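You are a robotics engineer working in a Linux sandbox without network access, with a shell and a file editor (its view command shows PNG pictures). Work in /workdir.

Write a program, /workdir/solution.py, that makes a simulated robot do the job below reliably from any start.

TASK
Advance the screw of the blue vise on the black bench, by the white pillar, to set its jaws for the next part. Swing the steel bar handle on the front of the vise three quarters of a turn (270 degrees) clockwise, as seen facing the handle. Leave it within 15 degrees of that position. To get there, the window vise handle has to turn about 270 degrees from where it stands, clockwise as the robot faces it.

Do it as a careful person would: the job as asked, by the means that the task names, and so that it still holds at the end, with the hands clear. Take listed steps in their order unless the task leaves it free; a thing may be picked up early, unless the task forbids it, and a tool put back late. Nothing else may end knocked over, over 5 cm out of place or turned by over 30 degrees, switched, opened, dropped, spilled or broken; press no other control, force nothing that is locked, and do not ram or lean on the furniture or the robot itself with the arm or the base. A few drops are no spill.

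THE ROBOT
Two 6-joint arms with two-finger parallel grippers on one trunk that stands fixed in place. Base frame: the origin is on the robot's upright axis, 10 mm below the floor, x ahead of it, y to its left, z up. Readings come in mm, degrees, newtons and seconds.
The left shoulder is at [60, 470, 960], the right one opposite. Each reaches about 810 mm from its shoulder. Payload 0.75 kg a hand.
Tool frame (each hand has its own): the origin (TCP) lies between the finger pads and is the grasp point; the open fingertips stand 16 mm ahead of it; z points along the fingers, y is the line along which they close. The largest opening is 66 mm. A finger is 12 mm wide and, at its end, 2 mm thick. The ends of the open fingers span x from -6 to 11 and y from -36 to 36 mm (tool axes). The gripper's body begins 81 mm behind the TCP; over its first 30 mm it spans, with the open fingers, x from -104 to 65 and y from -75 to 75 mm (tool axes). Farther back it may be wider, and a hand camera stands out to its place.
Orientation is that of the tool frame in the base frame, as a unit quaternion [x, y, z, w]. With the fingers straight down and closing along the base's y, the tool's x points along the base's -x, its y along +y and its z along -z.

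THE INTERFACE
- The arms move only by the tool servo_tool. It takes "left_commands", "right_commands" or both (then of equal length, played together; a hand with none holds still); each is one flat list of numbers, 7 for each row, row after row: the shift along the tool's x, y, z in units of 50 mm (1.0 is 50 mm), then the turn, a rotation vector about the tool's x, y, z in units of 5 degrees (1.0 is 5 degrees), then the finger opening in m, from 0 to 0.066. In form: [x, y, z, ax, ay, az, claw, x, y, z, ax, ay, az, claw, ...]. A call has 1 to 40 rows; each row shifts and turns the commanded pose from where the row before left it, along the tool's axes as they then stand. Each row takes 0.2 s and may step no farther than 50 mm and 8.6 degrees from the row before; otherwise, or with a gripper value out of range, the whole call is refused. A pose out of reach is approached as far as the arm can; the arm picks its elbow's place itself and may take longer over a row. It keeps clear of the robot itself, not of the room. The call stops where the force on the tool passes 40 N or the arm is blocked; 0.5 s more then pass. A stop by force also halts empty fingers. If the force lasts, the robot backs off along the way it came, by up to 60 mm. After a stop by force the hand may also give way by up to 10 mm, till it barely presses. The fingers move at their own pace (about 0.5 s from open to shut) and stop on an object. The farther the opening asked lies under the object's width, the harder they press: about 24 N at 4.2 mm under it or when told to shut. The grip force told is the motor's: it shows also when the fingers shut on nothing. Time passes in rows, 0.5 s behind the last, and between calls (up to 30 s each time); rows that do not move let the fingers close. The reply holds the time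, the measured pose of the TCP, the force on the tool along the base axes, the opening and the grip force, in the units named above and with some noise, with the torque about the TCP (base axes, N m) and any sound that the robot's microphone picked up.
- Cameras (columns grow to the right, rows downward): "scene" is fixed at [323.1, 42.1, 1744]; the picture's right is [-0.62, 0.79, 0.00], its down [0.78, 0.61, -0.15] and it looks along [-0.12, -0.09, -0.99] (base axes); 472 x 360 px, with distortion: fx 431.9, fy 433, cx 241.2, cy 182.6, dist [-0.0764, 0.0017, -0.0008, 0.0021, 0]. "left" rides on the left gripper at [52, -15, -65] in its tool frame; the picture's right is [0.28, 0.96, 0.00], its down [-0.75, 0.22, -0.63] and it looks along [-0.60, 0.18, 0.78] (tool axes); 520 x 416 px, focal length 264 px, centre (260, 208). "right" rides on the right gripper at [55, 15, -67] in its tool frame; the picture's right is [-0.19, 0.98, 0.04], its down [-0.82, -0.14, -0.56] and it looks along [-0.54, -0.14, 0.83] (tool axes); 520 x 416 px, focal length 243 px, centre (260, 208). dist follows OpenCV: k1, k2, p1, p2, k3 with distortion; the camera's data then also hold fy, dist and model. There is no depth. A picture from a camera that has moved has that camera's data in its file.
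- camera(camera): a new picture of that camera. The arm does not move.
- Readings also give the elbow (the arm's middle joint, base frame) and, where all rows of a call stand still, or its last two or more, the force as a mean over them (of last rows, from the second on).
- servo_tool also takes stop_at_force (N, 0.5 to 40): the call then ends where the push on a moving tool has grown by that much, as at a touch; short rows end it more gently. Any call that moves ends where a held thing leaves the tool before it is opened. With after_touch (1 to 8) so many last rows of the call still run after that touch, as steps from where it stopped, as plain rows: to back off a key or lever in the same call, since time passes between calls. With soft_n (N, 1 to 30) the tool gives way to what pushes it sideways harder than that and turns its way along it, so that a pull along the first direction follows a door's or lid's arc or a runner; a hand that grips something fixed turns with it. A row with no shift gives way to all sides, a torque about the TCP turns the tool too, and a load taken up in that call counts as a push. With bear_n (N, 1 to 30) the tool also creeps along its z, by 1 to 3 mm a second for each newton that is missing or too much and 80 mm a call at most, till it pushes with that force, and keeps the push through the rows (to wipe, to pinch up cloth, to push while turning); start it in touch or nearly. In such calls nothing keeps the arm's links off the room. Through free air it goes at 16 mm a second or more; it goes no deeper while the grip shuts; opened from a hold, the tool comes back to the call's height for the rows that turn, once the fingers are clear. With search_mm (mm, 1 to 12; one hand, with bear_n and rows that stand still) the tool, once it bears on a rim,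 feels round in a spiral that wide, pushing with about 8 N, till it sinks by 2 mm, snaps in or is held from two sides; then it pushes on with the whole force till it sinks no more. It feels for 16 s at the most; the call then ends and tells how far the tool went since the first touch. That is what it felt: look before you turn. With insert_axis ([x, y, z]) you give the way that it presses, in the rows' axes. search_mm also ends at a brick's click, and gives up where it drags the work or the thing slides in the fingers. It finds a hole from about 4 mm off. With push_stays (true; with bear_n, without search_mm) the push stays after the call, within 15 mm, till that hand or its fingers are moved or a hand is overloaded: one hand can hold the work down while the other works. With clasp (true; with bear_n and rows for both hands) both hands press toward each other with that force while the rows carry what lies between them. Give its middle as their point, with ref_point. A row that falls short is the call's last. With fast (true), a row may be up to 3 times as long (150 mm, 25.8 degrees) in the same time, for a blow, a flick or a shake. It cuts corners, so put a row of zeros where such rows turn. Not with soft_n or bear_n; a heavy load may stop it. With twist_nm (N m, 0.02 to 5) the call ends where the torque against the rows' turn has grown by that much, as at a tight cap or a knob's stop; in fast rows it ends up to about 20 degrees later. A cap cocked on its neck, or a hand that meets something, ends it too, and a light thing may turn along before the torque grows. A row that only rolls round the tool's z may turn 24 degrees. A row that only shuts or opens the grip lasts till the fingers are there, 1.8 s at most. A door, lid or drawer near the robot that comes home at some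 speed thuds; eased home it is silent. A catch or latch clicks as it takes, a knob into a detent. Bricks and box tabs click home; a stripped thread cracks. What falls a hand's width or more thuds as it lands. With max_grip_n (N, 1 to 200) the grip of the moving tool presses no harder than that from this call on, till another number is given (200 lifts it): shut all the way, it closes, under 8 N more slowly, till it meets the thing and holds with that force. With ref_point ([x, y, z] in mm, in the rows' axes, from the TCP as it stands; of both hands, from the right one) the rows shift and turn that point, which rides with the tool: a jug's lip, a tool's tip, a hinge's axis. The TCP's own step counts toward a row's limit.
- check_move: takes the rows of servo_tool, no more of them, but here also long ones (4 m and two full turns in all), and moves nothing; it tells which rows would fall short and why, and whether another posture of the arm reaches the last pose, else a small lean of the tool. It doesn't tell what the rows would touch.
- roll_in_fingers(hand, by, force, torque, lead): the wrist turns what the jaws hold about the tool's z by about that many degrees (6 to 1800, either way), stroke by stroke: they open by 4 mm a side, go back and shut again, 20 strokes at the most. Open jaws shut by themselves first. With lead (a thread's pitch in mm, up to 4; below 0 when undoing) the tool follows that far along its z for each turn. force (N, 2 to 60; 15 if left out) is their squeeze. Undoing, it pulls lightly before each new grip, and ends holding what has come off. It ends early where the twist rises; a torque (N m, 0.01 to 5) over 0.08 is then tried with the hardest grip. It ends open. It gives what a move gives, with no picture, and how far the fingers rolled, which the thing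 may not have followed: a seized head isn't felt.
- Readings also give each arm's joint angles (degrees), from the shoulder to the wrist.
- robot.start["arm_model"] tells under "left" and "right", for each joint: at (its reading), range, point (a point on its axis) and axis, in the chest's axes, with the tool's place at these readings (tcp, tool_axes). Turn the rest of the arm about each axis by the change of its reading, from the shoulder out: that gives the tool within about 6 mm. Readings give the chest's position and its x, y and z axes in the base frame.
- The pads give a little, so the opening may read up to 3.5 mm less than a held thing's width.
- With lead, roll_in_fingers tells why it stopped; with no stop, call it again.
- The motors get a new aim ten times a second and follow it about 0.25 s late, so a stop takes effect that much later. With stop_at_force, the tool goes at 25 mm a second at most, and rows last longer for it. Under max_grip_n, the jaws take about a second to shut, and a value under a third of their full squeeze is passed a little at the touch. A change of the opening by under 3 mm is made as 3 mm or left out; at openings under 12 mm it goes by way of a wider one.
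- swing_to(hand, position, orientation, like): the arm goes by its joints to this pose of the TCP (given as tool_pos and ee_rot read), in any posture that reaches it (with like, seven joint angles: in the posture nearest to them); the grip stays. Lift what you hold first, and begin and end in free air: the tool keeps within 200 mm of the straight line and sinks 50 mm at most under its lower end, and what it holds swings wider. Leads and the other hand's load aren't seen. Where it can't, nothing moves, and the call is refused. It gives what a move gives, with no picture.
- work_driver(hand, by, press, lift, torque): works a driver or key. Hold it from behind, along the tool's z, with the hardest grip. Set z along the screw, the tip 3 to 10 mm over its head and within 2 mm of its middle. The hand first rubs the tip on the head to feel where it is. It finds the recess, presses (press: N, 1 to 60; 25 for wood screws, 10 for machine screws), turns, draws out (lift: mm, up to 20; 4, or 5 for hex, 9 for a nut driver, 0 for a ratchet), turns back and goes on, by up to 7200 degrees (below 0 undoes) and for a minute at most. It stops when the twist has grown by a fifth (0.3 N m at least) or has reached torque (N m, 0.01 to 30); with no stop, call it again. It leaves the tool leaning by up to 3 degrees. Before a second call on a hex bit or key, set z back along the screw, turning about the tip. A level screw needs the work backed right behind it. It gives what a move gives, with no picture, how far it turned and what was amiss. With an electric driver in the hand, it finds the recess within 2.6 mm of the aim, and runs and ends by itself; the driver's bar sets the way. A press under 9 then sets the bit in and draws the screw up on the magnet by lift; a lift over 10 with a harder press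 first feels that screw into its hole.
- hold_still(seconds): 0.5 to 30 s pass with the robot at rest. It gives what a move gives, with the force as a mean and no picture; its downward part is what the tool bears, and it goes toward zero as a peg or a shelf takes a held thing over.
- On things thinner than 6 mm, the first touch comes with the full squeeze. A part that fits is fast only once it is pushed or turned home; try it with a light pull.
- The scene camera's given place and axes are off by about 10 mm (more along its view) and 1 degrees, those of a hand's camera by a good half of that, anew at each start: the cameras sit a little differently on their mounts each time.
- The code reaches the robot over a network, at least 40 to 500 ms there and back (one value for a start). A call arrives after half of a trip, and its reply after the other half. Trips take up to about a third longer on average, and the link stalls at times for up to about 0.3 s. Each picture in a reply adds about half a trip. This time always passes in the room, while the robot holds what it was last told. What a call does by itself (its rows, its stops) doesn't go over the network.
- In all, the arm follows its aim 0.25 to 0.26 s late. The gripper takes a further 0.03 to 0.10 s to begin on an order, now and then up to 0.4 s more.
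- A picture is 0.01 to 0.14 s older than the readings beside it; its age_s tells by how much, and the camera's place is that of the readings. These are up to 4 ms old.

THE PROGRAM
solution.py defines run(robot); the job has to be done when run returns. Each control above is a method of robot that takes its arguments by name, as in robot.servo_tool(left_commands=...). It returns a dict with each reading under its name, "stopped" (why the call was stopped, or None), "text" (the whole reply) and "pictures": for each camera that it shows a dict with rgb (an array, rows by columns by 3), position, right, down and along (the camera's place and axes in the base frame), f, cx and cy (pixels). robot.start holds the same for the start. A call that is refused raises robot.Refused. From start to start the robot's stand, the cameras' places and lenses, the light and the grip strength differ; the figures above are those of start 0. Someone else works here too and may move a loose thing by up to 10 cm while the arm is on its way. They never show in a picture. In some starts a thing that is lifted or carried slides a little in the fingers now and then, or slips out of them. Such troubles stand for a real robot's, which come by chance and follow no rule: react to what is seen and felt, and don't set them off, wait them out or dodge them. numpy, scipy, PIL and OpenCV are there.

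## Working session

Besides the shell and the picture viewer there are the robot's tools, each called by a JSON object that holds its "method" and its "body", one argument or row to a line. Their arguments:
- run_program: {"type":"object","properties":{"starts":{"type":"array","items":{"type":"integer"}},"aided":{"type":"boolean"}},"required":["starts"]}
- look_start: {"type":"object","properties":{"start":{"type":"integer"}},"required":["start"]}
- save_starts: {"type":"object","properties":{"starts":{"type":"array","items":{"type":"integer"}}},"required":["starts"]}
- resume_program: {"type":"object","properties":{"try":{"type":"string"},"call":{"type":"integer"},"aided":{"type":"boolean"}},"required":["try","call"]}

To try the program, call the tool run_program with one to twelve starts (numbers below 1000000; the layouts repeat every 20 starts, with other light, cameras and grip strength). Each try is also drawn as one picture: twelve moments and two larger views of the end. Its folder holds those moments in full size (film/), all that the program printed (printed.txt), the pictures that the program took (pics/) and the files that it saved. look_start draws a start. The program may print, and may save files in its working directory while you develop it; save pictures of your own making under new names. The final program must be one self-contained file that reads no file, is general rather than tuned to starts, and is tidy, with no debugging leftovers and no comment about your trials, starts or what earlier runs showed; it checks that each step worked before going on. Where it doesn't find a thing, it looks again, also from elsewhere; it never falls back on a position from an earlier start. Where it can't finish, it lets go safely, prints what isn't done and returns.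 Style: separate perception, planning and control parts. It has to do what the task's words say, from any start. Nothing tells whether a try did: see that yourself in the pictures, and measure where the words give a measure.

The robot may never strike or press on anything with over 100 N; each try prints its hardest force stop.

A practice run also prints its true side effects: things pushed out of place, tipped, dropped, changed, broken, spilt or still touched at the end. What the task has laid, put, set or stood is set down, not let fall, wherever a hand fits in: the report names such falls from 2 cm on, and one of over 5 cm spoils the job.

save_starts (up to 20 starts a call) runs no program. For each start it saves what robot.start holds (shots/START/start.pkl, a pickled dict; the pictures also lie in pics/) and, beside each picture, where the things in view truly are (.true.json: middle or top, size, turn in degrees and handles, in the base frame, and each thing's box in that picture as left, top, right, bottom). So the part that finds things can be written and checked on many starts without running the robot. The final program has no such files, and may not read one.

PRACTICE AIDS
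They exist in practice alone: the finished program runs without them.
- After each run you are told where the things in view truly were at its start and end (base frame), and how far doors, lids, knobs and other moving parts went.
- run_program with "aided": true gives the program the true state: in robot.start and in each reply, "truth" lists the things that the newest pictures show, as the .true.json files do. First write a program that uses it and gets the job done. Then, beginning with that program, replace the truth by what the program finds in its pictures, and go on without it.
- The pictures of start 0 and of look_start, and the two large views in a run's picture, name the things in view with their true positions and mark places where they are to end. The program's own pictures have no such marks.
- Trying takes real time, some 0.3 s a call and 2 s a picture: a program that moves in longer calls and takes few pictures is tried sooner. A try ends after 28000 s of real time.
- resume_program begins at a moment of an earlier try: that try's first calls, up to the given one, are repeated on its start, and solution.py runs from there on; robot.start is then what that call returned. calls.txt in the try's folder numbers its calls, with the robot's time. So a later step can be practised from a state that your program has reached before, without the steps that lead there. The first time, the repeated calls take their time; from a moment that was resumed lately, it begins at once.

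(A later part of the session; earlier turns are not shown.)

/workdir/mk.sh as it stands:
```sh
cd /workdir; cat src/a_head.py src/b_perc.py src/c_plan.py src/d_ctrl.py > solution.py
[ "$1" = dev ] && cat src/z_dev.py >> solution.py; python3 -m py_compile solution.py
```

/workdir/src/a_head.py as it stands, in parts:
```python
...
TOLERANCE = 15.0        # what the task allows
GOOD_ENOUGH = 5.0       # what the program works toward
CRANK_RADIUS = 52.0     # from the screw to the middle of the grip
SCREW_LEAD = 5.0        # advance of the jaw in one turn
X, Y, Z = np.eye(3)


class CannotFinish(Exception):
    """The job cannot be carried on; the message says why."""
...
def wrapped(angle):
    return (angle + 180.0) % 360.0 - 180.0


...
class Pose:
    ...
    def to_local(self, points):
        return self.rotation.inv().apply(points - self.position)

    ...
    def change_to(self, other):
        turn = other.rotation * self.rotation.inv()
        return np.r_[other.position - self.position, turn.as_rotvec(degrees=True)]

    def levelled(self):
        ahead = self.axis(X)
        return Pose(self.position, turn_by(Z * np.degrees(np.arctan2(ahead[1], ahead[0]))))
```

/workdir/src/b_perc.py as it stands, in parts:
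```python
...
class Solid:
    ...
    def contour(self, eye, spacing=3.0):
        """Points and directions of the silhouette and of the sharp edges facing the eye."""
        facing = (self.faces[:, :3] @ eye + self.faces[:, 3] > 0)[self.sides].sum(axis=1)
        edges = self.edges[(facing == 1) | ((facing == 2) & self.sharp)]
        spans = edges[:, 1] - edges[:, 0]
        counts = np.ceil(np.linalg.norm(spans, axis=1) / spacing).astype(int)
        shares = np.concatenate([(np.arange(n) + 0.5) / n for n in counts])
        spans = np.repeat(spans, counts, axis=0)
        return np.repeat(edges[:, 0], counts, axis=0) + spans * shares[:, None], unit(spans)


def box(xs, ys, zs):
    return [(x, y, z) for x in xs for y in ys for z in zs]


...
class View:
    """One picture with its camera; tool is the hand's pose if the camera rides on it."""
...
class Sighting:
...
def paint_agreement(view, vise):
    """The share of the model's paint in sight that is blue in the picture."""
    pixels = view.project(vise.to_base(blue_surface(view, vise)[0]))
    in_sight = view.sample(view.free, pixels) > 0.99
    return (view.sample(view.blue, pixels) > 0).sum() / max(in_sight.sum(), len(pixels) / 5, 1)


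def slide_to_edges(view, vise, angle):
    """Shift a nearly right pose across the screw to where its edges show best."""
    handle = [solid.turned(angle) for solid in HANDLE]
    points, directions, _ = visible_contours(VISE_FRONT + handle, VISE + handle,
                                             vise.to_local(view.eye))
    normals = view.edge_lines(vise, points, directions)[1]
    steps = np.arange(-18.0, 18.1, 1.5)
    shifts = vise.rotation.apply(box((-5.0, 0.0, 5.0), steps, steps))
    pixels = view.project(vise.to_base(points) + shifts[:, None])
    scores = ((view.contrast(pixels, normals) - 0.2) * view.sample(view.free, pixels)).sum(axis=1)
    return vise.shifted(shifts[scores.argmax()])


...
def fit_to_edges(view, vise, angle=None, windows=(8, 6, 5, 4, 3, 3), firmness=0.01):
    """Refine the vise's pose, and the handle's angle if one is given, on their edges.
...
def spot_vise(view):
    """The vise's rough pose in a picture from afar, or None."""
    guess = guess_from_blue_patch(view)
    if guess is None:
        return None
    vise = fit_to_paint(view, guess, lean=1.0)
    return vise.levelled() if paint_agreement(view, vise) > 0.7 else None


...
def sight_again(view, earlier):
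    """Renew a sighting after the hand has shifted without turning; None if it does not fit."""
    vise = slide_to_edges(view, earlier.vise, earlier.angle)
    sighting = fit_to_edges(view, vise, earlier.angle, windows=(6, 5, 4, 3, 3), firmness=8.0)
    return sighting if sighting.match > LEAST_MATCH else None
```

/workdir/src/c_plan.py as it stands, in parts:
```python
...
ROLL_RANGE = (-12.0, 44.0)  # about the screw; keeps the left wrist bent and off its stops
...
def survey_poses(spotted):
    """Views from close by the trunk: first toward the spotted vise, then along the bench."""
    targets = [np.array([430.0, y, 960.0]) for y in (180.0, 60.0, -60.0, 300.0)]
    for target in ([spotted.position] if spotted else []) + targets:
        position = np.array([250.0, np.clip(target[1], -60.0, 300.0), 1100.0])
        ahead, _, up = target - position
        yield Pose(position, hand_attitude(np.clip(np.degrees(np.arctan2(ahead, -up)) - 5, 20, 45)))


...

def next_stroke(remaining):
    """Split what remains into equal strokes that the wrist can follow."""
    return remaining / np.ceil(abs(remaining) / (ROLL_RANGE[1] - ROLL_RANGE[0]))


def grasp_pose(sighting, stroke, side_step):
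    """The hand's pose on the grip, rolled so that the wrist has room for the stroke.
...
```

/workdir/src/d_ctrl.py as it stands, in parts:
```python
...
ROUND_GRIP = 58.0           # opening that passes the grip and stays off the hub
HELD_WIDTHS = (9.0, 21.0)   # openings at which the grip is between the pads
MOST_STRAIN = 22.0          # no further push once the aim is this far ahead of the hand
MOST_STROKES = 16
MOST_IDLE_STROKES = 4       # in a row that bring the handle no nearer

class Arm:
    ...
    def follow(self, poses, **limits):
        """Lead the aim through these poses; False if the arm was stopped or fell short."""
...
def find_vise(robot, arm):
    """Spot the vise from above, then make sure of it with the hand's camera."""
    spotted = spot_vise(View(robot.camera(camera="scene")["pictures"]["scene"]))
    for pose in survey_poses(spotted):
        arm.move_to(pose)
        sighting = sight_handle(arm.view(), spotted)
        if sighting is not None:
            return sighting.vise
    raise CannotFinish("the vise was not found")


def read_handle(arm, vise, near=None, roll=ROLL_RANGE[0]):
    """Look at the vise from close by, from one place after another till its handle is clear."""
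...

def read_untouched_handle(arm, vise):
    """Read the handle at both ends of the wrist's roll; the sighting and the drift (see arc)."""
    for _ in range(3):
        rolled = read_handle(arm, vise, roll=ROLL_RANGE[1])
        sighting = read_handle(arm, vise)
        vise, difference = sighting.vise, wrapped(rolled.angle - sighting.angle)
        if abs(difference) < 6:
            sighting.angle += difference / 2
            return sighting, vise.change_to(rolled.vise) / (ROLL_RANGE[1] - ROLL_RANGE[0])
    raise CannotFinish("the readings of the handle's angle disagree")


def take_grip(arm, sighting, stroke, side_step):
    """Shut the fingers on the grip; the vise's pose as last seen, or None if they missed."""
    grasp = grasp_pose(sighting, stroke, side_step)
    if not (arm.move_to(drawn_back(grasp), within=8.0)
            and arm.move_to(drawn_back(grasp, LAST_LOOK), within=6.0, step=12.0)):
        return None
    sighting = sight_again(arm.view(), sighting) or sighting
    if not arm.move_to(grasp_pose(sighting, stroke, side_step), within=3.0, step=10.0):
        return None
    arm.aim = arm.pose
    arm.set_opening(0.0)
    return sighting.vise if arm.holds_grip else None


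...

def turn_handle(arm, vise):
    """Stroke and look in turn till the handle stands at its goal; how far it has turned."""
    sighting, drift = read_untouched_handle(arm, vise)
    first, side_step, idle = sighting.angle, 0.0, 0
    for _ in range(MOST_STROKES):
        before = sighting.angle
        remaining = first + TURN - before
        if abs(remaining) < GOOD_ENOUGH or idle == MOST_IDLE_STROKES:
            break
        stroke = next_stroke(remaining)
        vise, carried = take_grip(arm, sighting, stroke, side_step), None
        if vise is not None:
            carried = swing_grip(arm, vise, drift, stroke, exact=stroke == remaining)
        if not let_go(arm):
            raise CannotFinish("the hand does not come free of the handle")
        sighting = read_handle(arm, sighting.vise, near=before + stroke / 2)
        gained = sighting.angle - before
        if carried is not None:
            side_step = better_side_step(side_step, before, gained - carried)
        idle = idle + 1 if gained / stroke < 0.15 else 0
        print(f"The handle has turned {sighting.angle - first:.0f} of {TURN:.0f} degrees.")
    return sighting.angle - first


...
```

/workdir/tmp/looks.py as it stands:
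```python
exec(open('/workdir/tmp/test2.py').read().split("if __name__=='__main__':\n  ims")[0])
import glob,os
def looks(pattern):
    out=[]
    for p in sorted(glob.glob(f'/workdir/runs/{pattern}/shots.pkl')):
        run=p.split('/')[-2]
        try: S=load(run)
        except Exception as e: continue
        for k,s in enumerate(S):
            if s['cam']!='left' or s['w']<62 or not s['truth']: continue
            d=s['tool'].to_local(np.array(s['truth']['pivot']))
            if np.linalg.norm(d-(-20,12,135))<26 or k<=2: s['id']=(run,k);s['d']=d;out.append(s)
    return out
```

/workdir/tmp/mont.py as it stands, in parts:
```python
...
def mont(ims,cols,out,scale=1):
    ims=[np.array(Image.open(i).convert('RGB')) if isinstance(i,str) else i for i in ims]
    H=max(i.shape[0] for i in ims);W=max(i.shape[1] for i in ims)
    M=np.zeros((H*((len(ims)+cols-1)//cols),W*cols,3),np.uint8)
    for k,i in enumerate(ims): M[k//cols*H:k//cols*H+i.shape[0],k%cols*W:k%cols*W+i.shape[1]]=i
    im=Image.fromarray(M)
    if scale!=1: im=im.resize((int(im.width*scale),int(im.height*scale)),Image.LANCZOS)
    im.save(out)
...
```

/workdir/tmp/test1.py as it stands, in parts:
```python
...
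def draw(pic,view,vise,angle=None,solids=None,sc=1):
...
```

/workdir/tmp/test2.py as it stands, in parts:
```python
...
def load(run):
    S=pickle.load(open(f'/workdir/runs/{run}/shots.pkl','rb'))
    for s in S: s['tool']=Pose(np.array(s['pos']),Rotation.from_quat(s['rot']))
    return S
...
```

View /workdir/tmp/a.png

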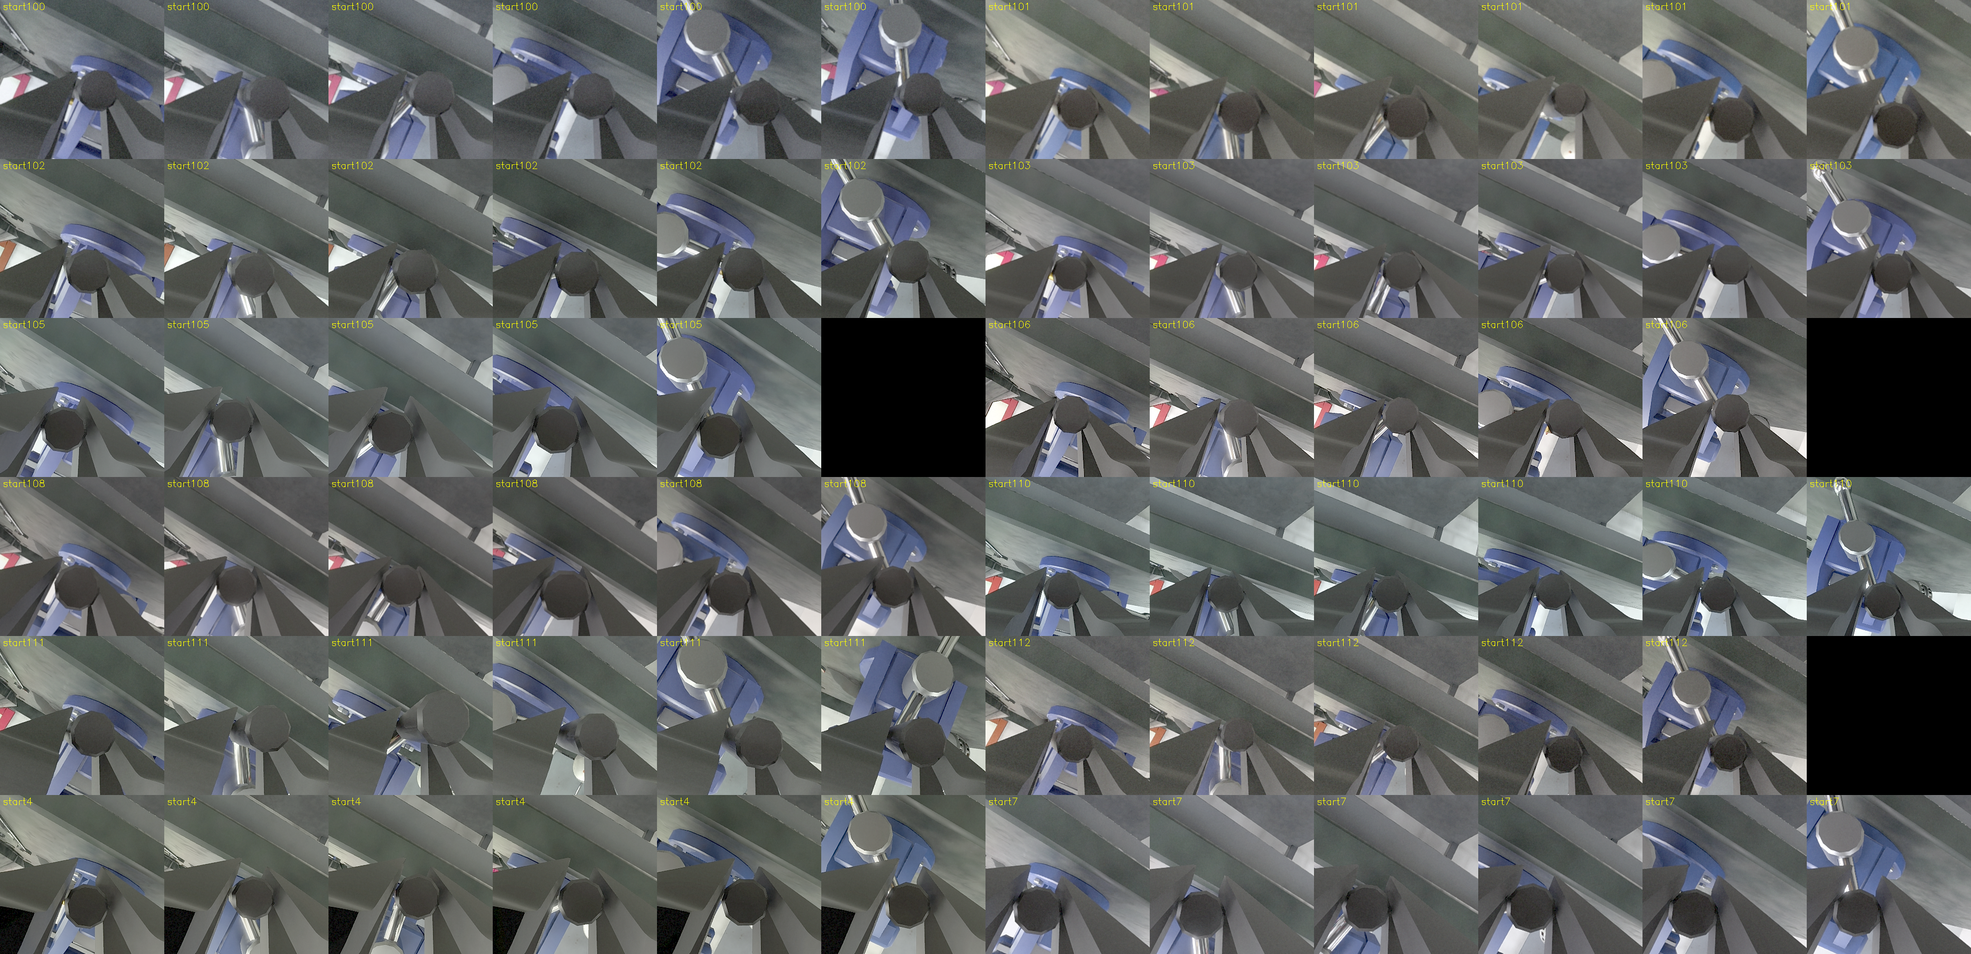

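View /workdir/tmp/b.png

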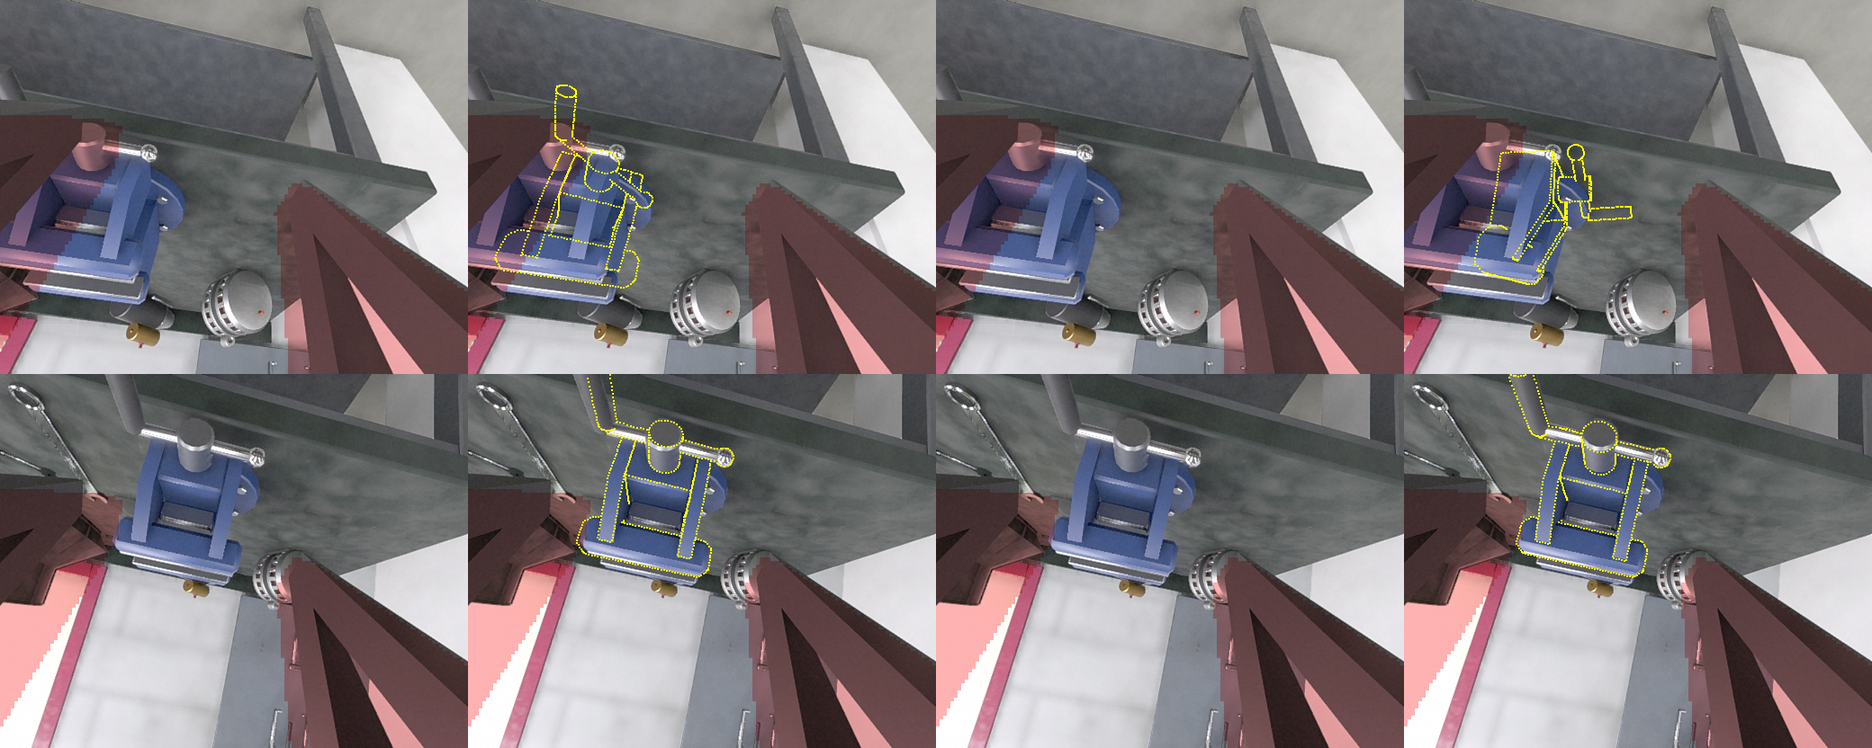

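```bash
cd /workdir && for s in 111 103 106; do echo == $s; grep "LOOK\|AGAIN\|STROKE\|swing\|set_opening" runs/009_start$s/log.txt | cut -c1-130; done; cat > tmp/t6.py <<'EOF'
exec(open('/workdir/tmp/looks.py').read())
ims=[load('009_start7')[0]['pic']['rgb']]
for run,ks in (('009_start111',(2,3,6,7,9,10)),('009_start103',(2,3)),('009_start106',(2,3)),('009_start7',(4,))):
    S=load(run)
    for k in ks:
        f=S[k]['fit'];ims.append(draw(S[k]['pic'],View(S[k]['pic'],S[k]['tool']),Pose(f[0],Rotation.from_quat(f[1])),f[2]))
mont(ims,4,'/workdir/tmp/a.png',.95)
EOF
python3 tmp/t6.py
```

```text
== 111
   LOOK 0.1 true None [485.1 152.6 973.3] [ 2.8 -3.2  3. ] 0.89
   LOOK 1.7 true None [472.2 145.2 984.4] [2.5 0.1 2.6] 0.81
   LOOK 0.4 true None [478.9 149.3 975.9] [ 1.4 -3.3 -1.6] 0.71
   AGAIN [-0.6 -4.8 -1.1  0.8 -0.1  1. ] 0.65
  24.8 set_opening/take_grip 2 lag [ 0.1 -6.6  1.2 -0.2 -0.2 -1.1] F [0.  0.6 0.1] w 17.3 33.1 q [ 59  19   0 100 -70  43 109] 
  28.3 swing_grip/swing_grip 14 lag [-0.7 -3.6 -0.4 -0.8  0.3 -0.2] F [-12.   17.8   3.7] w 17.0 32.9 q [ 64  40   0  75 -63  83  
   STROKE 54.0 read 51.3 False drift [-6.7 -4.1  8.5  1.   3.3  4.3]
  29.7 set_opening/let_go 2 lag [ 0.9 -3.4  0.3 -0.2  0.1 -0.2] F [-7.6 14.2  3. ] w 58.4 0.0 q [ 64  40   0  75 -64  83  63] 
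   LOOK 51.8 true None [482.7 147.7 973.1] [ 3.1 -2.1  1.6] 0.8
   AGAIN [-5.9 -6.3  2.4  0.1  0.2 -0.2] 0.75
  41.7 set_opening/take_grip 2 lag [ 1.  -2.8 -1.1 -0.2  0.1 -0.4] F [-1.8  2.6  1.7] w 17.2 33.0 q [ 57  21   0 104 -73  42 116] 
  45.2 swing_grip/swing_grip 14 lag [ 5.9  1.4 -4.5 -0.6  0.3  0.4] F [-3.6 15.3  0.4] w 17.0 32.8 q [ 61  36   0  85 -64  82  66]
   STROKE 54.8 read 54.2 False drift [-6.7 -4.1  8.5  1.   3.3  4.3]
  46.4 set_opening/let_go 2 lag [ 3.2 -1.5 -3.2 -0.   0.3  0.1] F [-4.8  9.1  0.3] w 58.1 0.1 q [ 62  36   0  85 -64  83  65] 
   LOOK 112.2 true None [483.4 150.4 972.4] [ 3.1 -3.3  0.6] 0.77
   AGAIN [  0.5 -11.    2.8   0.1   0.2   0.2] 0.74
  59.6 set_opening/take_grip 2 lag [ 0.5 -0.2  0.1 -0.  -0.1  0.1] F [-8.3  8.3  2. ] w 17.8 32.8 q [ 52  16   0 113 -83  37 123] 
  63.1 swing_grip/swing_grip 14 lag [ 6.7  3.9 -5.  -0.1  0.5  0.6] F [ 2.5 14.7 -5.3] w 17.8 32.6 q [ 58  28   0  91 -65  80  65]
   STROKE 53.0 read 48.4 False drift [-6.7 -4.1  8.5  1.   3.3  4.3]
  64.3 set_opening/let_go 2 lag [ 1.2 -1.5 -3.3  0.3  0.2  0.1] F [-2.9  7.8  0.1] w 57.7 0.1 q [ 60  28   0  91 -65  81  65] 
   LOOK 167.2 true None [482.4 148.2 975.6] [ 3.2 -0.5  2.2] 0.75
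   AGAIN [-2.4 -2.7 -8.   0.5 -0.4  0.2] 0.76
  76.8 set_opening/take_grip 2 lag [ 0.8  0.5 -1.4 -0.1 -0.1  0.5] F [-6.8  4.1  4.7] w 17.0 33.3 q [ 51   9   0 116 -73  38 112] 
  80.1 swing_grip/swing_grip 13 lag [ 3.   7.  -1.1 -0.1  0.3  1.5] F [-14.   22.7  -0.1] w 17.0 32.5 q [ 59  26   0  85 -62  86  
   STROKE 51.9 read 46.1 False drift [-6.7 -4.1  8.5  1.   3.3  4.3]
  81.3 set_opening/let_go 2 lag [ 2.2 -0.4 -1.   0.2  0.  -0.1] F [-8.4 16.6 -1.3] w 57.6 0.1 q [ 60  26   0  85 -62  86  58] 
   LOOK 218.0 true None [485.  150.2 972.4] [ 3.3 -2.5  1.5] 0.73
   AGAIN [-2.  -1.3 -5.1  0.5  0.4  0.4] 0.75
  93.1 set_opening/take_grip 2 lag [ 0.7  0.4 -0.4  0.1  0.2 -0.2] F [-9.4 12.7  0.7] w 15.7 33.1 q [ 51   6   0 111 -65  41 101] 
  96.7 swing_grip/swing_grip 14 lag [-0.9  0.6  2.3 -0.1  0.2 -0.2] F [-13.2  20.2   1.8] w 15.4 33.1 q [ 62  32   0  72 -63  90  
   STROKE 53.0 read 51.8 True drift [-6.7 -4.1  8.5  1.   3.3  4.3]
  97.8 set_opening/let_go 2 lag [ 0.7 -2.1 -0.8  0.   0.1 -0.3] F [-7.2 16.6 -2.3] w 58.2 0.1 q [ 62  33   0  71 -63  90  52] 
   LOOK 277.5 true None [483.8 148.1 972.9] [ 3.3 -1.8  2.4] 0.82
   AGAIN [-1.4  3.4 -2.5  0.3  0.5  0.1] 0.73
 110.0 set_opening/take_grip 2 lag [ 0.8 -0.8  0.7 -0.  -0.2 -0.1] F [-8.2 14.2 -0.4] w 16.0 33.2 q [ 56  12   0  97 -59  52  91] 
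 111.2 swing_grip/swing_grip 2 lag [ 0.7 -7.1 -1.9  0.8 -0.1 -0.4] F [  1.2 -12.3   5.2] w 15.4 33.0 q [ 55  11   0 101 -61  46  9
 112.0 swing_grip/swing_grip 1 lag [  0.5 -11.7  -3.9  -0.   -0.1  -0.8] F [  8.9 -20.1   2.7] w 15.4 32.8 q [ 55  10   0 102 -61 
 112.8 swing_grip/swing_grip 1 lag [  0.8 -12.8  -6.   -0.2   0.   -0.9] F [  8.8 -19.    0.1] w 15.4 32.3 q [ 54   9   0 103 -61 
 113.6 swing_grip/swing_grip 1 lag [  0.7 -10.9  -6.9  -0.3   0.2  -0.8] F [  7.5 -18.2   1.2] w 15.2 33.0 q [ 54   9   0 104 -61 
   STROKE -6.4 read -8.4 True drift [-6.7 -4.1  8.5  1.   3.3  4.3]
 115.8 set_opening/let_go 2 lag [ 1.9 -2.4 -3.1 -0.1  0.  -0.5] F [-2.   5.1 -2.6] w 58.1 0.0 q [ 54   9   0 104 -61  44  97] 
   LOOK 266.4 true None [485.2 150.6 972.9] [ 3.2 -2.   2. ] 0.77
== 103
   LOOK 0.8 true None [447.1 125.7 953. ] [-2.5  3.8  7.7] 0.87
   LOOK 4.3 true None [451.5 123.7 954.6] [-4.2  6.1  8.4] 0.76
   LOOK 1.1 true None [456.2 129.9 962. ] [-4.   1.9  5.8] 0.77
   AGAIN [ 0.1 -1.7  4.   0.1  0.5  0.5] 0.68
  24.6 set_opening/take_grip 2 lag [ 0.7  0.2 -0.4 -0.1  0.   0.2] F [-10.6  18.1   0. ] w 16.5 25.2 q [ 61  21   0  93 -58  48 11
  28.1 swing_grip/swing_grip 14 lag [ 4.5  2.4  6.9 -1.  -0.4  1.1] F [-13.4  26.7   5.7] w 16.1 24.7 q [ 64  43   0  66 -54  88  
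   STROKE 54.0 read 50.0 False drift [-4.7 -6.1 -7.4 -0.3  4.3  2.4]
  29.2 set_opening/let_go 2 lag [ 3.7 -1.3  1.9 -0.6 -0.   0.2] F [-1.3  2.4  3.9] w 57.7 0.0 q [ 65  44   0  65 -54  88  64] 
   LOOK 47.9 true None [459.9 128.3 960.4] [-2.5  2.4  9.6] 0.76
   AGAIN [ 1.1  2.3  7.1 -0.8  0.4 -0.5] 0.8
  41.1 set_opening/take_grip 2 lag [ 0.7  0.  -0.2 -0.1 -0.  -0.2] F [-9.7 13.3  2.7] w 17.1 25.3 q [ 60  23   0  97 -62  47 117] 
  44.2 swing_grip/swing_grip 12 lag [ 5.5  0.7  2.2 -0.5 -0.5 -0.4] F [-4.8 17.7  1.6] w 16.5 24.3 q [ 62  36   0  79 -53  79  75]
   STROKE 45.0 read 44.6 False drift [-4.7 -6.1 -7.4 -0.3  4.3  2.4]
  45.4 set_opening/let_go 2 lag [ 2.4 -0.6 -0.2  0.1 -0.2 -0.3] F [-9.  20.2  1.4] w 57.8 0.0 q [ 62  36   0  79 -53  79  75] 
   LOOK 85.7 true None [456.9 126.2 960. ] [-3.2  2.1  7.1] 0.77
   AGAIN [ 9.   6.8  9.8 -0.5  0.6  1.4] 0.8
  60.0 set_opening/take_grip 2 lag [ 0.2 -1.  -0.1 -0.5 -0.2  0.3] F [-6.3 10.3  2.7] w 16.9 24.8 q [ 57  20   0 107 -70  41 124] 
  63.2 swing_grip/swing_grip 12 lag [ 3.6  0.   1.2 -1.2 -0.5  0.7] F [-5.7 17.3  1.4] w 16.9 24.8 q [ 60  29   0  89 -54  76  76]
   STROKE 46.8 read 47.4 False drift [-4.7 -6.1 -7.4 -0.3  4.3  2.4]
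  64.3 set_opening/let_go 2 lag [ 2.1 -1.2 -0.  -0.6  0.   0.2] F [-6.4 13.9  1.4] w 58.1 0.1 q [ 60  29   0  89 -54  76  75] 
   LOOK 131.9 true None [458.7 127.5 960.3] [-3.   2.5  7.7] 0.77
   AGAIN [11.1  5.4 10.8 -0.5 -0.4  0.5] 0.78
  77.5 set_opening/take_grip 2 lag [ 1.3 -2.   1.7  0.3 -0.3 -0.7] F [-6.7  8.4  1.1] w 16.9 25.0 q [ 54  13   0 114 -72  39 124] 
  80.6 swing_grip/swing_grip 12 lag [-0.4  0.  -3.3 -0.4  0.2  0.2] F [-11.2  19.   -1.8] w 16.9 24.5 q [ 59  24   0  91 -54  77  
   STROKE 46.9 read 43.4 False drift [-4.7 -6.1 -7.4 -0.3  4.3  2.4]
  81.8 set_opening/let_go 2 lag [ 1.4 -0.9 -1.8 -0.  -0.1 -0.2] F [-5.9 12.4  0.1] w 58.4 0.1 q [ 59  24   0  91 -54  77  70] 
   LOOK 177.7 true None [460.1 127.1 959.8] [-3.4  2.2  7. ] 0.78
   AGAIN [10.3  2.9 12.2 -0.4  0.8  0.3] 0.68
  94.7 set_opening/take_grip 2 lag [ 0.8 -5.2  2.  -0.4 -0.3 -0.7] F [-5.8  7.8  0.5] w 17.6 25.0 q [ 52   6   0 115 -65  38 114] 
  97.8 swing_grip/swing_grip 12 lag [-4.5  2.1 -4.2 -0.2  1.4  1.1] F [-22.7  26.6  -2.1] w 17.4 24.6 q [ 59  24   0  83 -51  83  
   STROKE 47.5 read 41.8 False drift [-4.7 -6.1 -7.4 -0.3  4.3  2.4]
  99.0 set_opening/let_go 2 lag [ 0.3 -1.2 -1.5  0.1  0.2  0.2] F [-6.8 10.   0.1] w 57.5 0.1 q [ 59  24   0  82 -52  82  62] 
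   LOOK 216.9 true None [459.3 128.9 962.2] [-4.   2.3  5.5] 0.73
   AGAIN [ 9.2 -1.5  7.3 -0.3  0.5  0.2] 0.6
 112.1 set_opening/take_grip 2 lag [ 0.1 -2.6 -1.3 -0.3  0.2 -0.2] F [-5.8  5.1 -0.7] w 16.4 25.0 q [ 53   5   0 111 -59  40 105] 
 115.5 swing_grip/swing_grip 14 lag [-4.  -0.5 -0.1 -0.8  0.8 -0. ] F [-21.1  24.9  -2.7] w 16.1 24.8 q [ 62  32   0  67 -53  91  
   STROKE 55.8 read 55.7 True drift [-4.7 -6.1 -7.4 -0.3  4.3  2.4]
 116.9 set_opening/let_go 2 lag [ 0.7 -0.2 -0.7 -0.1  0.7 -0.1] F [-13.3  20.7  -3.4] w 57.7 0.0 q [ 61  33   0  66 -54  91  51] 
   LOOK 273.1 true None [459.8 129.3 963.4] [-4.2  3.2  6. ] 0.76
== 106
   LOOK 0.1 true None [467.4 125.8 969.5] [-1.7 -1.9  8.4] 0.91
   LOOK 4.6 true None [460.3 118.1 971.9] [-3.3  0.6  6.8] 0.8
   LOOK 0.3 true None [461.2 124.5 970. ] [-3.6 -1.3  4.5] 0.78
   AGAIN [ 0.4 -1.4 -3.   0.5  0.2  1. ] 0.72
  24.1 set_opening/take_grip 2 lag [ 1.  -3.9  2.1 -0.4 -0.6 -0.5] F [-4.6  2.   1.3] w 17.8 33.0 q [ 62  22   0  93 -65  48 114] 
  27.5 swing_grip/swing_grip 14 lag [ 0.4 -0.8  3.8 -1.3 -0.4  0.5] F [-14.9  26.5   4.7] w 17.6 32.6 q [ 65  45   0  65 -59  87  
   STROKE 54.0 read 50.7 False drift [-1.  -6.4  1.9  0.2  1.9  2.2]
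  28.7 set_opening/let_go 2 lag [ 1.1 -1.6  0.1 -0.3 -0.   0.3] F [-11.5  22.1   1.1] w 57.6 0.0 q [ 65  46   0  64 -59  87  66] 
   LOOK 51.3 true None [465.4 123.4 967.4] [-2.4 -0.7  7.6] 0.78
   AGAIN [-3.7  0.3  0.1 -0.  -0.   0.1] 0.82
  40.4 set_opening/take_grip 2 lag [ 1.  -0.6 -0.8  0.3 -0.1 -0.2] F [-9.  16.7  1.3] w 17.6 33.1 q [ 61  25   0  98 -69  47 121] 
  43.8 swing_grip/swing_grip 14 lag [ 5.1  2.2  1.7 -0.8 -0.4  0.6] F [-7.1 20.4  3. ] w 17.6 33.0 q [ 63  40   0  77 -60  86  70]
   STROKE 55.3 read 57.1 False drift [-1.  -6.4  1.9  0.2  1.9  2.2]
  45.0 set_opening/let_go 2 lag [ 2.7 -0.3 -0.6 -0.  -0.1 -0. ] F [-6.7 14.8  1.8] w 57.4 0.1 q [ 63  40   0  77 -60  86  70] 
   LOOK 107.5 true None [465.  124.9 966.8] [-2.1 -1.   6.6] 0.84
   AGAIN [-0.1  1.1  3.8  0.   0.1 -0.5] 0.77
  57.5 set_opening/take_grip 2 lag [ 0.3 -1.9  1.1  0.  -0.4 -0.2] F [-7.7 10.9  2.7] w 17.8 33.3 q [ 58  18   0 111 -78  42 129] 
  61.0 swing_grip/swing_grip 14 lag [ 4.2 -0.9 -1.7 -0.6 -0.2  0.1] F [-6.7 16.4 -2. ] w 17.6 33.0 q [ 62  30   0  88 -61  82  70]
   STROKE 55.0 read 52.6 False drift [-1.  -6.4  1.9  0.2  1.9  2.2]
  62.1 set_opening/let_go 2 lag [ 3.4 -1.1 -1.8 -0.2  0.1  0.2] F [-8.5 16.8 -0.9] w 57.6 0.1 q [ 62  30   0  88 -61  83  69] 
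   LOOK 162.7 true None [466.  125.1 967.6] [-2.2 -0.3  6.2] 0.83
   AGAIN [ 3.7 -0.7  3.5  0.  -0.  -0.6] 0.76
  73.9 set_opening/take_grip 2 lag [ 1.1 -3.   1.4 -0.3 -0.3 -0.6] F [-6.1  7.5  0.6] w 16.9 33.9 q [ 54  10   0 115 -74  39 121] 
  77.3 swing_grip/swing_grip 14 lag [ 0.5  0.2 -1.1 -1.2 -0.3  0.4] F [-10.6  18.8  -1.5] w 16.9 32.9 q [ 62  27   0  82 -60  86  
   STROKE 54.9 read 53.7 False drift [-1.  -6.4  1.9  0.2  1.9  2.2]
  78.5 set_opening/let_go 2 lag [ 1.  -0.3 -0.  -0.2 -0.   0.1] F [-8.6 17.3 -2.1] w 58.3 0.1 q [ 62  28   0  82 -60  86  61] 
   LOOK 218.0 true None [468.  124.4 967.4] [-2.2 -0.3  6.6] 0.82
   AGAIN [-0.5 -1.6  2.9  0.3 -0.7 -0.2] 0.77
  91.3 set_opening/take_grip 2 lag [ 0.4 -1.3 -0.5 -0.5  0.1 -0.1] F [-9.1 12.1 -0.1] w 17.6 32.6 q [ 56   7   0 110 -65  44 111] 
  94.7 swing_grip/swing_grip 14 lag [-2.5 -1.2 -1.  -0.3  1.   0.7] F [-18.5  26.8  -4.4] w 17.8 33.5 q [ 64  36   0  64 -59  94  
   STROKE 54.4 read 55.5 True drift [-1.  -6.4  1.9  0.2  1.9  2.2]
  95.9 set_opening/let_go 2 lag [ 0.8 -2.2  0.6 -0.3  0.5  0. ] F [-6.2 10.3 -0.8] w 57.6 0.1 q [ 63  36   0  64 -60  93  55] 
   LOOK 271.6 true None [466.6 124.8 967.3] [-2.2 -0.1  6.7] 0.85
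```

View /workdir/tmp/a.png

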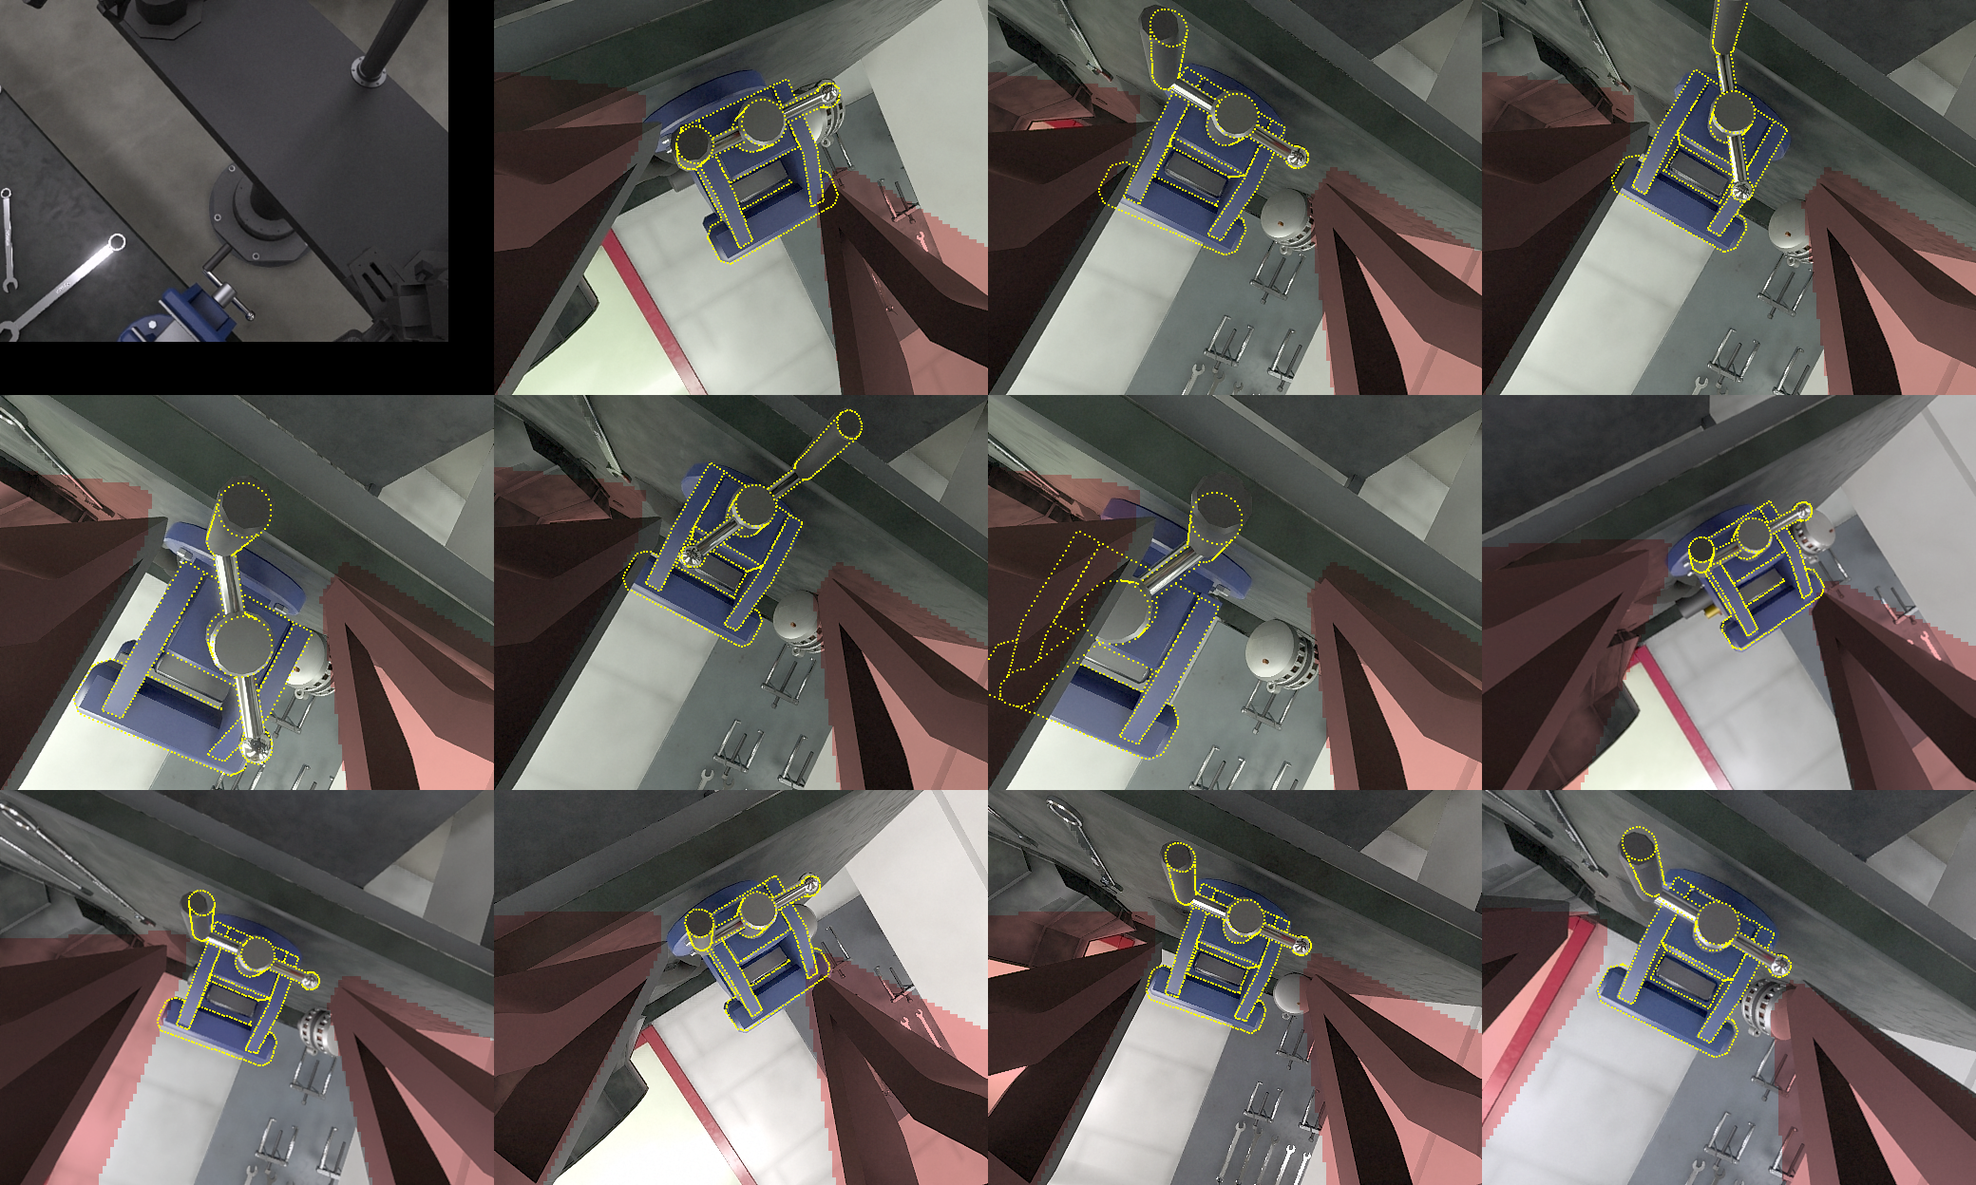

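```bash
cd /workdir && cp solution.py tmp/solution_009.py && python3 - <<'EOF'
def sub(p,pairs):
    s=open(p).read()
    for a,b in pairs:
        assert s.count(a)==1,(a,s.count(a))
        s=s.replace(a,b)
    open(p,'w').write(s)
sub('src/b_perc.py',[
('''        shares = np.concatenate([(np.arange(n) + 0.5) / n for n in counts])
''','''        shares = np.array([(k + 0.5) / count for count in counts for k in range(count)])
'''),
('''    """Shift a nearly right pose across the screw to where its edges show best."""
''','''    """Shift a nearly right pose to where its edges show best."""
'''),
('''    steps = np.arange(-18.0, 18.1, 1.5)
    shifts = vise.rotation.apply(box((-5.0, 0.0, 5.0), steps, steps))
''','''    steps = np.arange(-19.5, 19.6, 1.5)
    shifts = vise.rotation.apply(box(np.arange(-12.0, 12.1, 4), steps, steps))
'''),
('''    """The vise's rough pose in a picture from afar, or None."""
''','''    """The vise's rough pose in a picture from afar; None if none is seen within reach."""
'''),
('''    return vise.levelled() if paint_agreement(view, vise) > 0.7 else None
''','''    in_reach = np.linalg.norm(vise.position - SHOULDER) < REACH
    return vise.levelled() if in_reach and paint_agreement(view, vise) > 0.7 else None
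'''),
])
sub('src/a_head.py',[
('''X, Y, Z = np.eye(3)
''','''SHOULDER = np.array([60.0, 470.0, 960.0])   # of the left arm
REACH = 810.0
X, Y, Z = np.eye(3)
'''),("GOOD_ENOUGH = 5.0","GOOD_ENOUGH = 4.5")])
sub('src/c_plan.py',[
("[np.array([430.0, y, 960.0]) for y in (180.0, 60.0, -60.0, 300.0)]","[np.array([430.0, y, SHOULDER[2]]) for y in (130.0, 210.0, 50.0, 290.0, -40.0)]"),
('''def next_stroke(remaining):
    """Split what remains into equal strokes that the wrist can follow."""
    return remaining / np.ceil(abs(remaining) / (ROLL_RANGE[1] - ROLL_RANGE[0]))
''','''def next_stroke(remaining, setbacks):
    """Split what remains into equal strokes that the wrist can follow, shorter after setbacks."""
    longest = (ROLL_RANGE[1] - ROLL_RANGE[0]) / (1 + setbacks)
    return remaining / np.ceil(abs(remaining) / longest)
''')])
s=open('src/d_ctrl.py').read()
old=s[s.index("def read_untouched_handle"):s.index("def take_grip")]
sub('src/d_ctrl.py',[
(old,'''def read_untouched_handle(arm, sighting):
    """Confirm a sighting at both ends of the wrist's roll; the new one and the drift (see arc)."""
    for _ in range(3):
        earlier = sighting
        rolled = read_handle(arm, earlier.vise, near=earlier.angle, roll=ROLL_RANGE[1])
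        sighting = read_handle(arm, earlier.vise)
        differences = wrapped(np.array([earlier.angle, rolled.angle]) - sighting.angle)
        change = sighting.vise.change_to(rolled.vise)
        if abs(differences).max() < 12 and np.linalg.norm(change[:3]) < 35:
            sighting.angle += np.median([0.0, *differences])
            return sighting, change / (ROLL_RANGE[1] - ROLL_RANGE[0])
    raise CannotFinish("the views of the handle disagree")


'''),
("            return sighting.vise\n","            return sighting\n"),
("(9.0, 21.0)","(5.0, 24.0)"),
("def turn_handle(arm, vise):","def turn_handle(arm, sighting):"),
("read_untouched_handle(arm, vise)\n","read_untouched_handle(arm, sighting)\n"),
("next_stroke(remaining)","next_stroke(remaining, setbacks)"),
("first, side_step, idle =","first, side_step, setbacks ="),
("idle == MOST_IDLE_STROKES","setbacks == MOST_SETBACKS"),
("idle = idle + 1 if gained / stroke < 0.15 else 0","setbacks = setbacks + 1 if gained / stroke < 0.25 else 0"),
("MOST_IDLE_STROKES = 4       # in a row that bring the handle no nearer","MOST_SETBACKS = 4           # strokes in a row that hardly move the handle"),
("MOST_STROKES = 16","MOST_STROKES = 20"),
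])
EOF
bash mk.sh dev; awk 'length>100' src/[a-d]*.py
cat > tmp/t7.py <<'EOF'
exec(open('/workdir/tmp/looks.py').read())
from multiprocessing import Pool
mk=lambda f: Sighting(Pose(f[0],Rotation.from_quat(f[1])),f[2],f[3])
def one(p):
    run=p.split('/')[-2];S=load(run);out=[run]
    for k,s in enumerate(S):
        if s.get('kind')=='again':
            t0=time.time();e=sight_again(View(s['pic'],s['tool']),mk(S[k-1]['fit']));o=mk(s['fit'])
            out.append('none' if e is None else f"{grasp_pose(o,1,0).change_to(grasp_pose(e,1,0))[:3].round().astype(int)} {o.match:.2f}>{e.match:.2f}")
    return out+[round(time.time()-t0,1)]
with Pool() as p:
    for r in p.map(one,sorted(glob.glob('/workdir/runs/009*/shots.pkl'))): print(*r)
EOF
OMP_NUM_THREADS=1 python3 tmp/t7.py
```

```text
009_start100 [0 0 0] 0.68>0.68 [0 0 0] 0.72>0.72 [0 0 0] 0.71>0.68 [0 0 0] 0.72>0.71 [-2  1  2] 0.64>0.68 [0 0 0] 0.71>0.71 0.8
009_start101 [0 0 0] 0.60>0.60 [0 0 0] 0.65>0.65 [0 0 0] 0.74>0.74 [-5  0  0] 0.69>0.73 [0 0 0] 0.61>0.60 [0 0 0] 0.64>0.64 0.9
009_start102 [-1  0  1] 0.77>0.79 [0 0 0] 0.78>0.79 [0 0 0] 0.80>0.79 [0 0 0] 0.76>0.73 [0 0 0] 0.73>0.76 [0 0 0] 0.66>0.66 0.8
009_start103 [0 0 1] 0.68>0.67 [0 0 0] 0.80>0.80 [0 0 0] 0.80>0.80 [1 0 0] 0.78>0.79 [0 0 0] 0.68>0.68 [ 0 -1 -1] 0.60>0.63 0.8
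009_start105 [ 1  0 -1] 0.78>0.77 [0 0 0] 0.87>0.85 [-1 -1  1] 0.82>0.85 [0 0 0] 0.72>0.72 [0 0 0] 0.74>0.74 0.8
009_start106 [-1 -1  2] 0.72>0.72 [0 0 0] 0.82>0.81 [0 0 0] 0.77>0.77 [0 0 0] 0.76>0.74 [0 0 0] 0.77>0.77 0.9
009_start108 [0 0 0] 0.75>0.74 [0 0 0] 0.74>0.75 [0 0 0] 0.77>0.75 [0 0 0] 0.66>0.65 [-2  0  0] 0.60>0.62 [-2  0  1] 0.63>0.66 0.8
009_start110 [0 0 0] 0.77>0.74 [0 0 0] 0.81>0.81 [0 0 3] 0.77>0.82 [0 0 0] 0.75>0.77 [0 0 0] 0.75>0.73 [0 0 0] 0.73>0.73 0.8
009_start111 [0 0 1] 0.65>0.63 [0 0 0] 0.75>0.78 [0 0 0] 0.74>0.74 [0 0 0] 0.76>0.77 [0 0 0] 0.75>0.75 [0 0 0] 0.73>0.73 0.8
009_start112 [-1  0  1] 0.73>0.78 [0 0 0] 0.81>0.81 [0 0 0] 0.77>0.77 [0 0 0] 0.77>0.75 [0 0 0] 0.68>0.68 0.8
009_start4 [0 0 0] 0.70>0.72 [0 0 0] 0.82>0.82 [0 0 0] 0.88>0.87 [0 0 0] 0.79>0.76 [0 0 0] 0.79>0.79 [0 0 0] 0.63>0.63 0.8
009_start7 [0 0 0] 0.69>0.69 [0 0 0] 0.73>0.73 [0 0 0] 0.80>0.80 [0 0 0] 0.70>0.70 [0 0 0] 0.68>0.68 [-1  0  0] 0.63>0.68 0.8
```

```bash
cd /workdir && cat > tmp/t6.py <<'EOF'
exec(open('/workdir/tmp/looks.py').read())
ims=[]
S=load('009_start111')
print({k:v for k,v in S[3]['pic'].items() if k!='rgb'})
for k in (3,9,10,13):
    f=S[k]['fit'];v=View(S[k]['pic'],S[k]['tool']);P=Pose(f[0],Rotation.from_quat(f[1]));ims.append(draw(S[k]['pic'],v,P,f[2],sc=2)[:700,150:800])
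    print(k,P.to_local(v.eye),S[k]['tool'].to_local(v.eye))
    e=fit_to_edges(v,P,f[2],windows=(12,10,8,6,5,4,3,3));print(P.change_to(e.vise),e.angle-f[2],f[3],e.match)
    if k in (3,10): ims.append(draw(S[k]['pic'],v,e.vise,e.angle,sc=2)[:700,150:800])
mont(ims,3,'/workdir/tmp/a.png',1)
EOF
python3 tmp/t6.py
```

```text
{'position': array([ 287.7,  126.8, 1028.2]), 'right': array([-0.2,  0.9, -0.4]), 'down': array([-0.1,  0.4,  0.9]), 'along': array([ 1. ,  0.2, -0. ]), 'f': 285.5, 'cx': 260.0, 'cy': 208.0, 'age_s': 0.02}
3 [-187.1  -26.5   63.9] [ 43.  -13.1 -61.9]
[ 2.5 -1.5 -1.2  1.5  0.3  4.4] 0.31263433042364275 0.7067796610169491 0.6791171477079796
9 [-195.   -17.5   80.5] [ 42.8 -12.9 -62. ]
[-0.  -0.3 -0.2  0.1  0.   0.5] -0.7903589453302118 0.7652733118971061 0.7909967845659164
10 [-143.6   21.3  -23.8] [ 42.7 -13.1 -62. ]
[-5.  -0.1 -0.9 -0.   1.1 -0.4] -0.4219570592904063 0.7418478260869565 0.7166212534059946
13 [-139.5   40.    29. ] [ 43.  -13.3 -61.8]
[ 1.2  1.2 -0.8  0.  -1.4 -2.4] -0.9600039559524589 0.7606382978723404 0.6876640419947506
```

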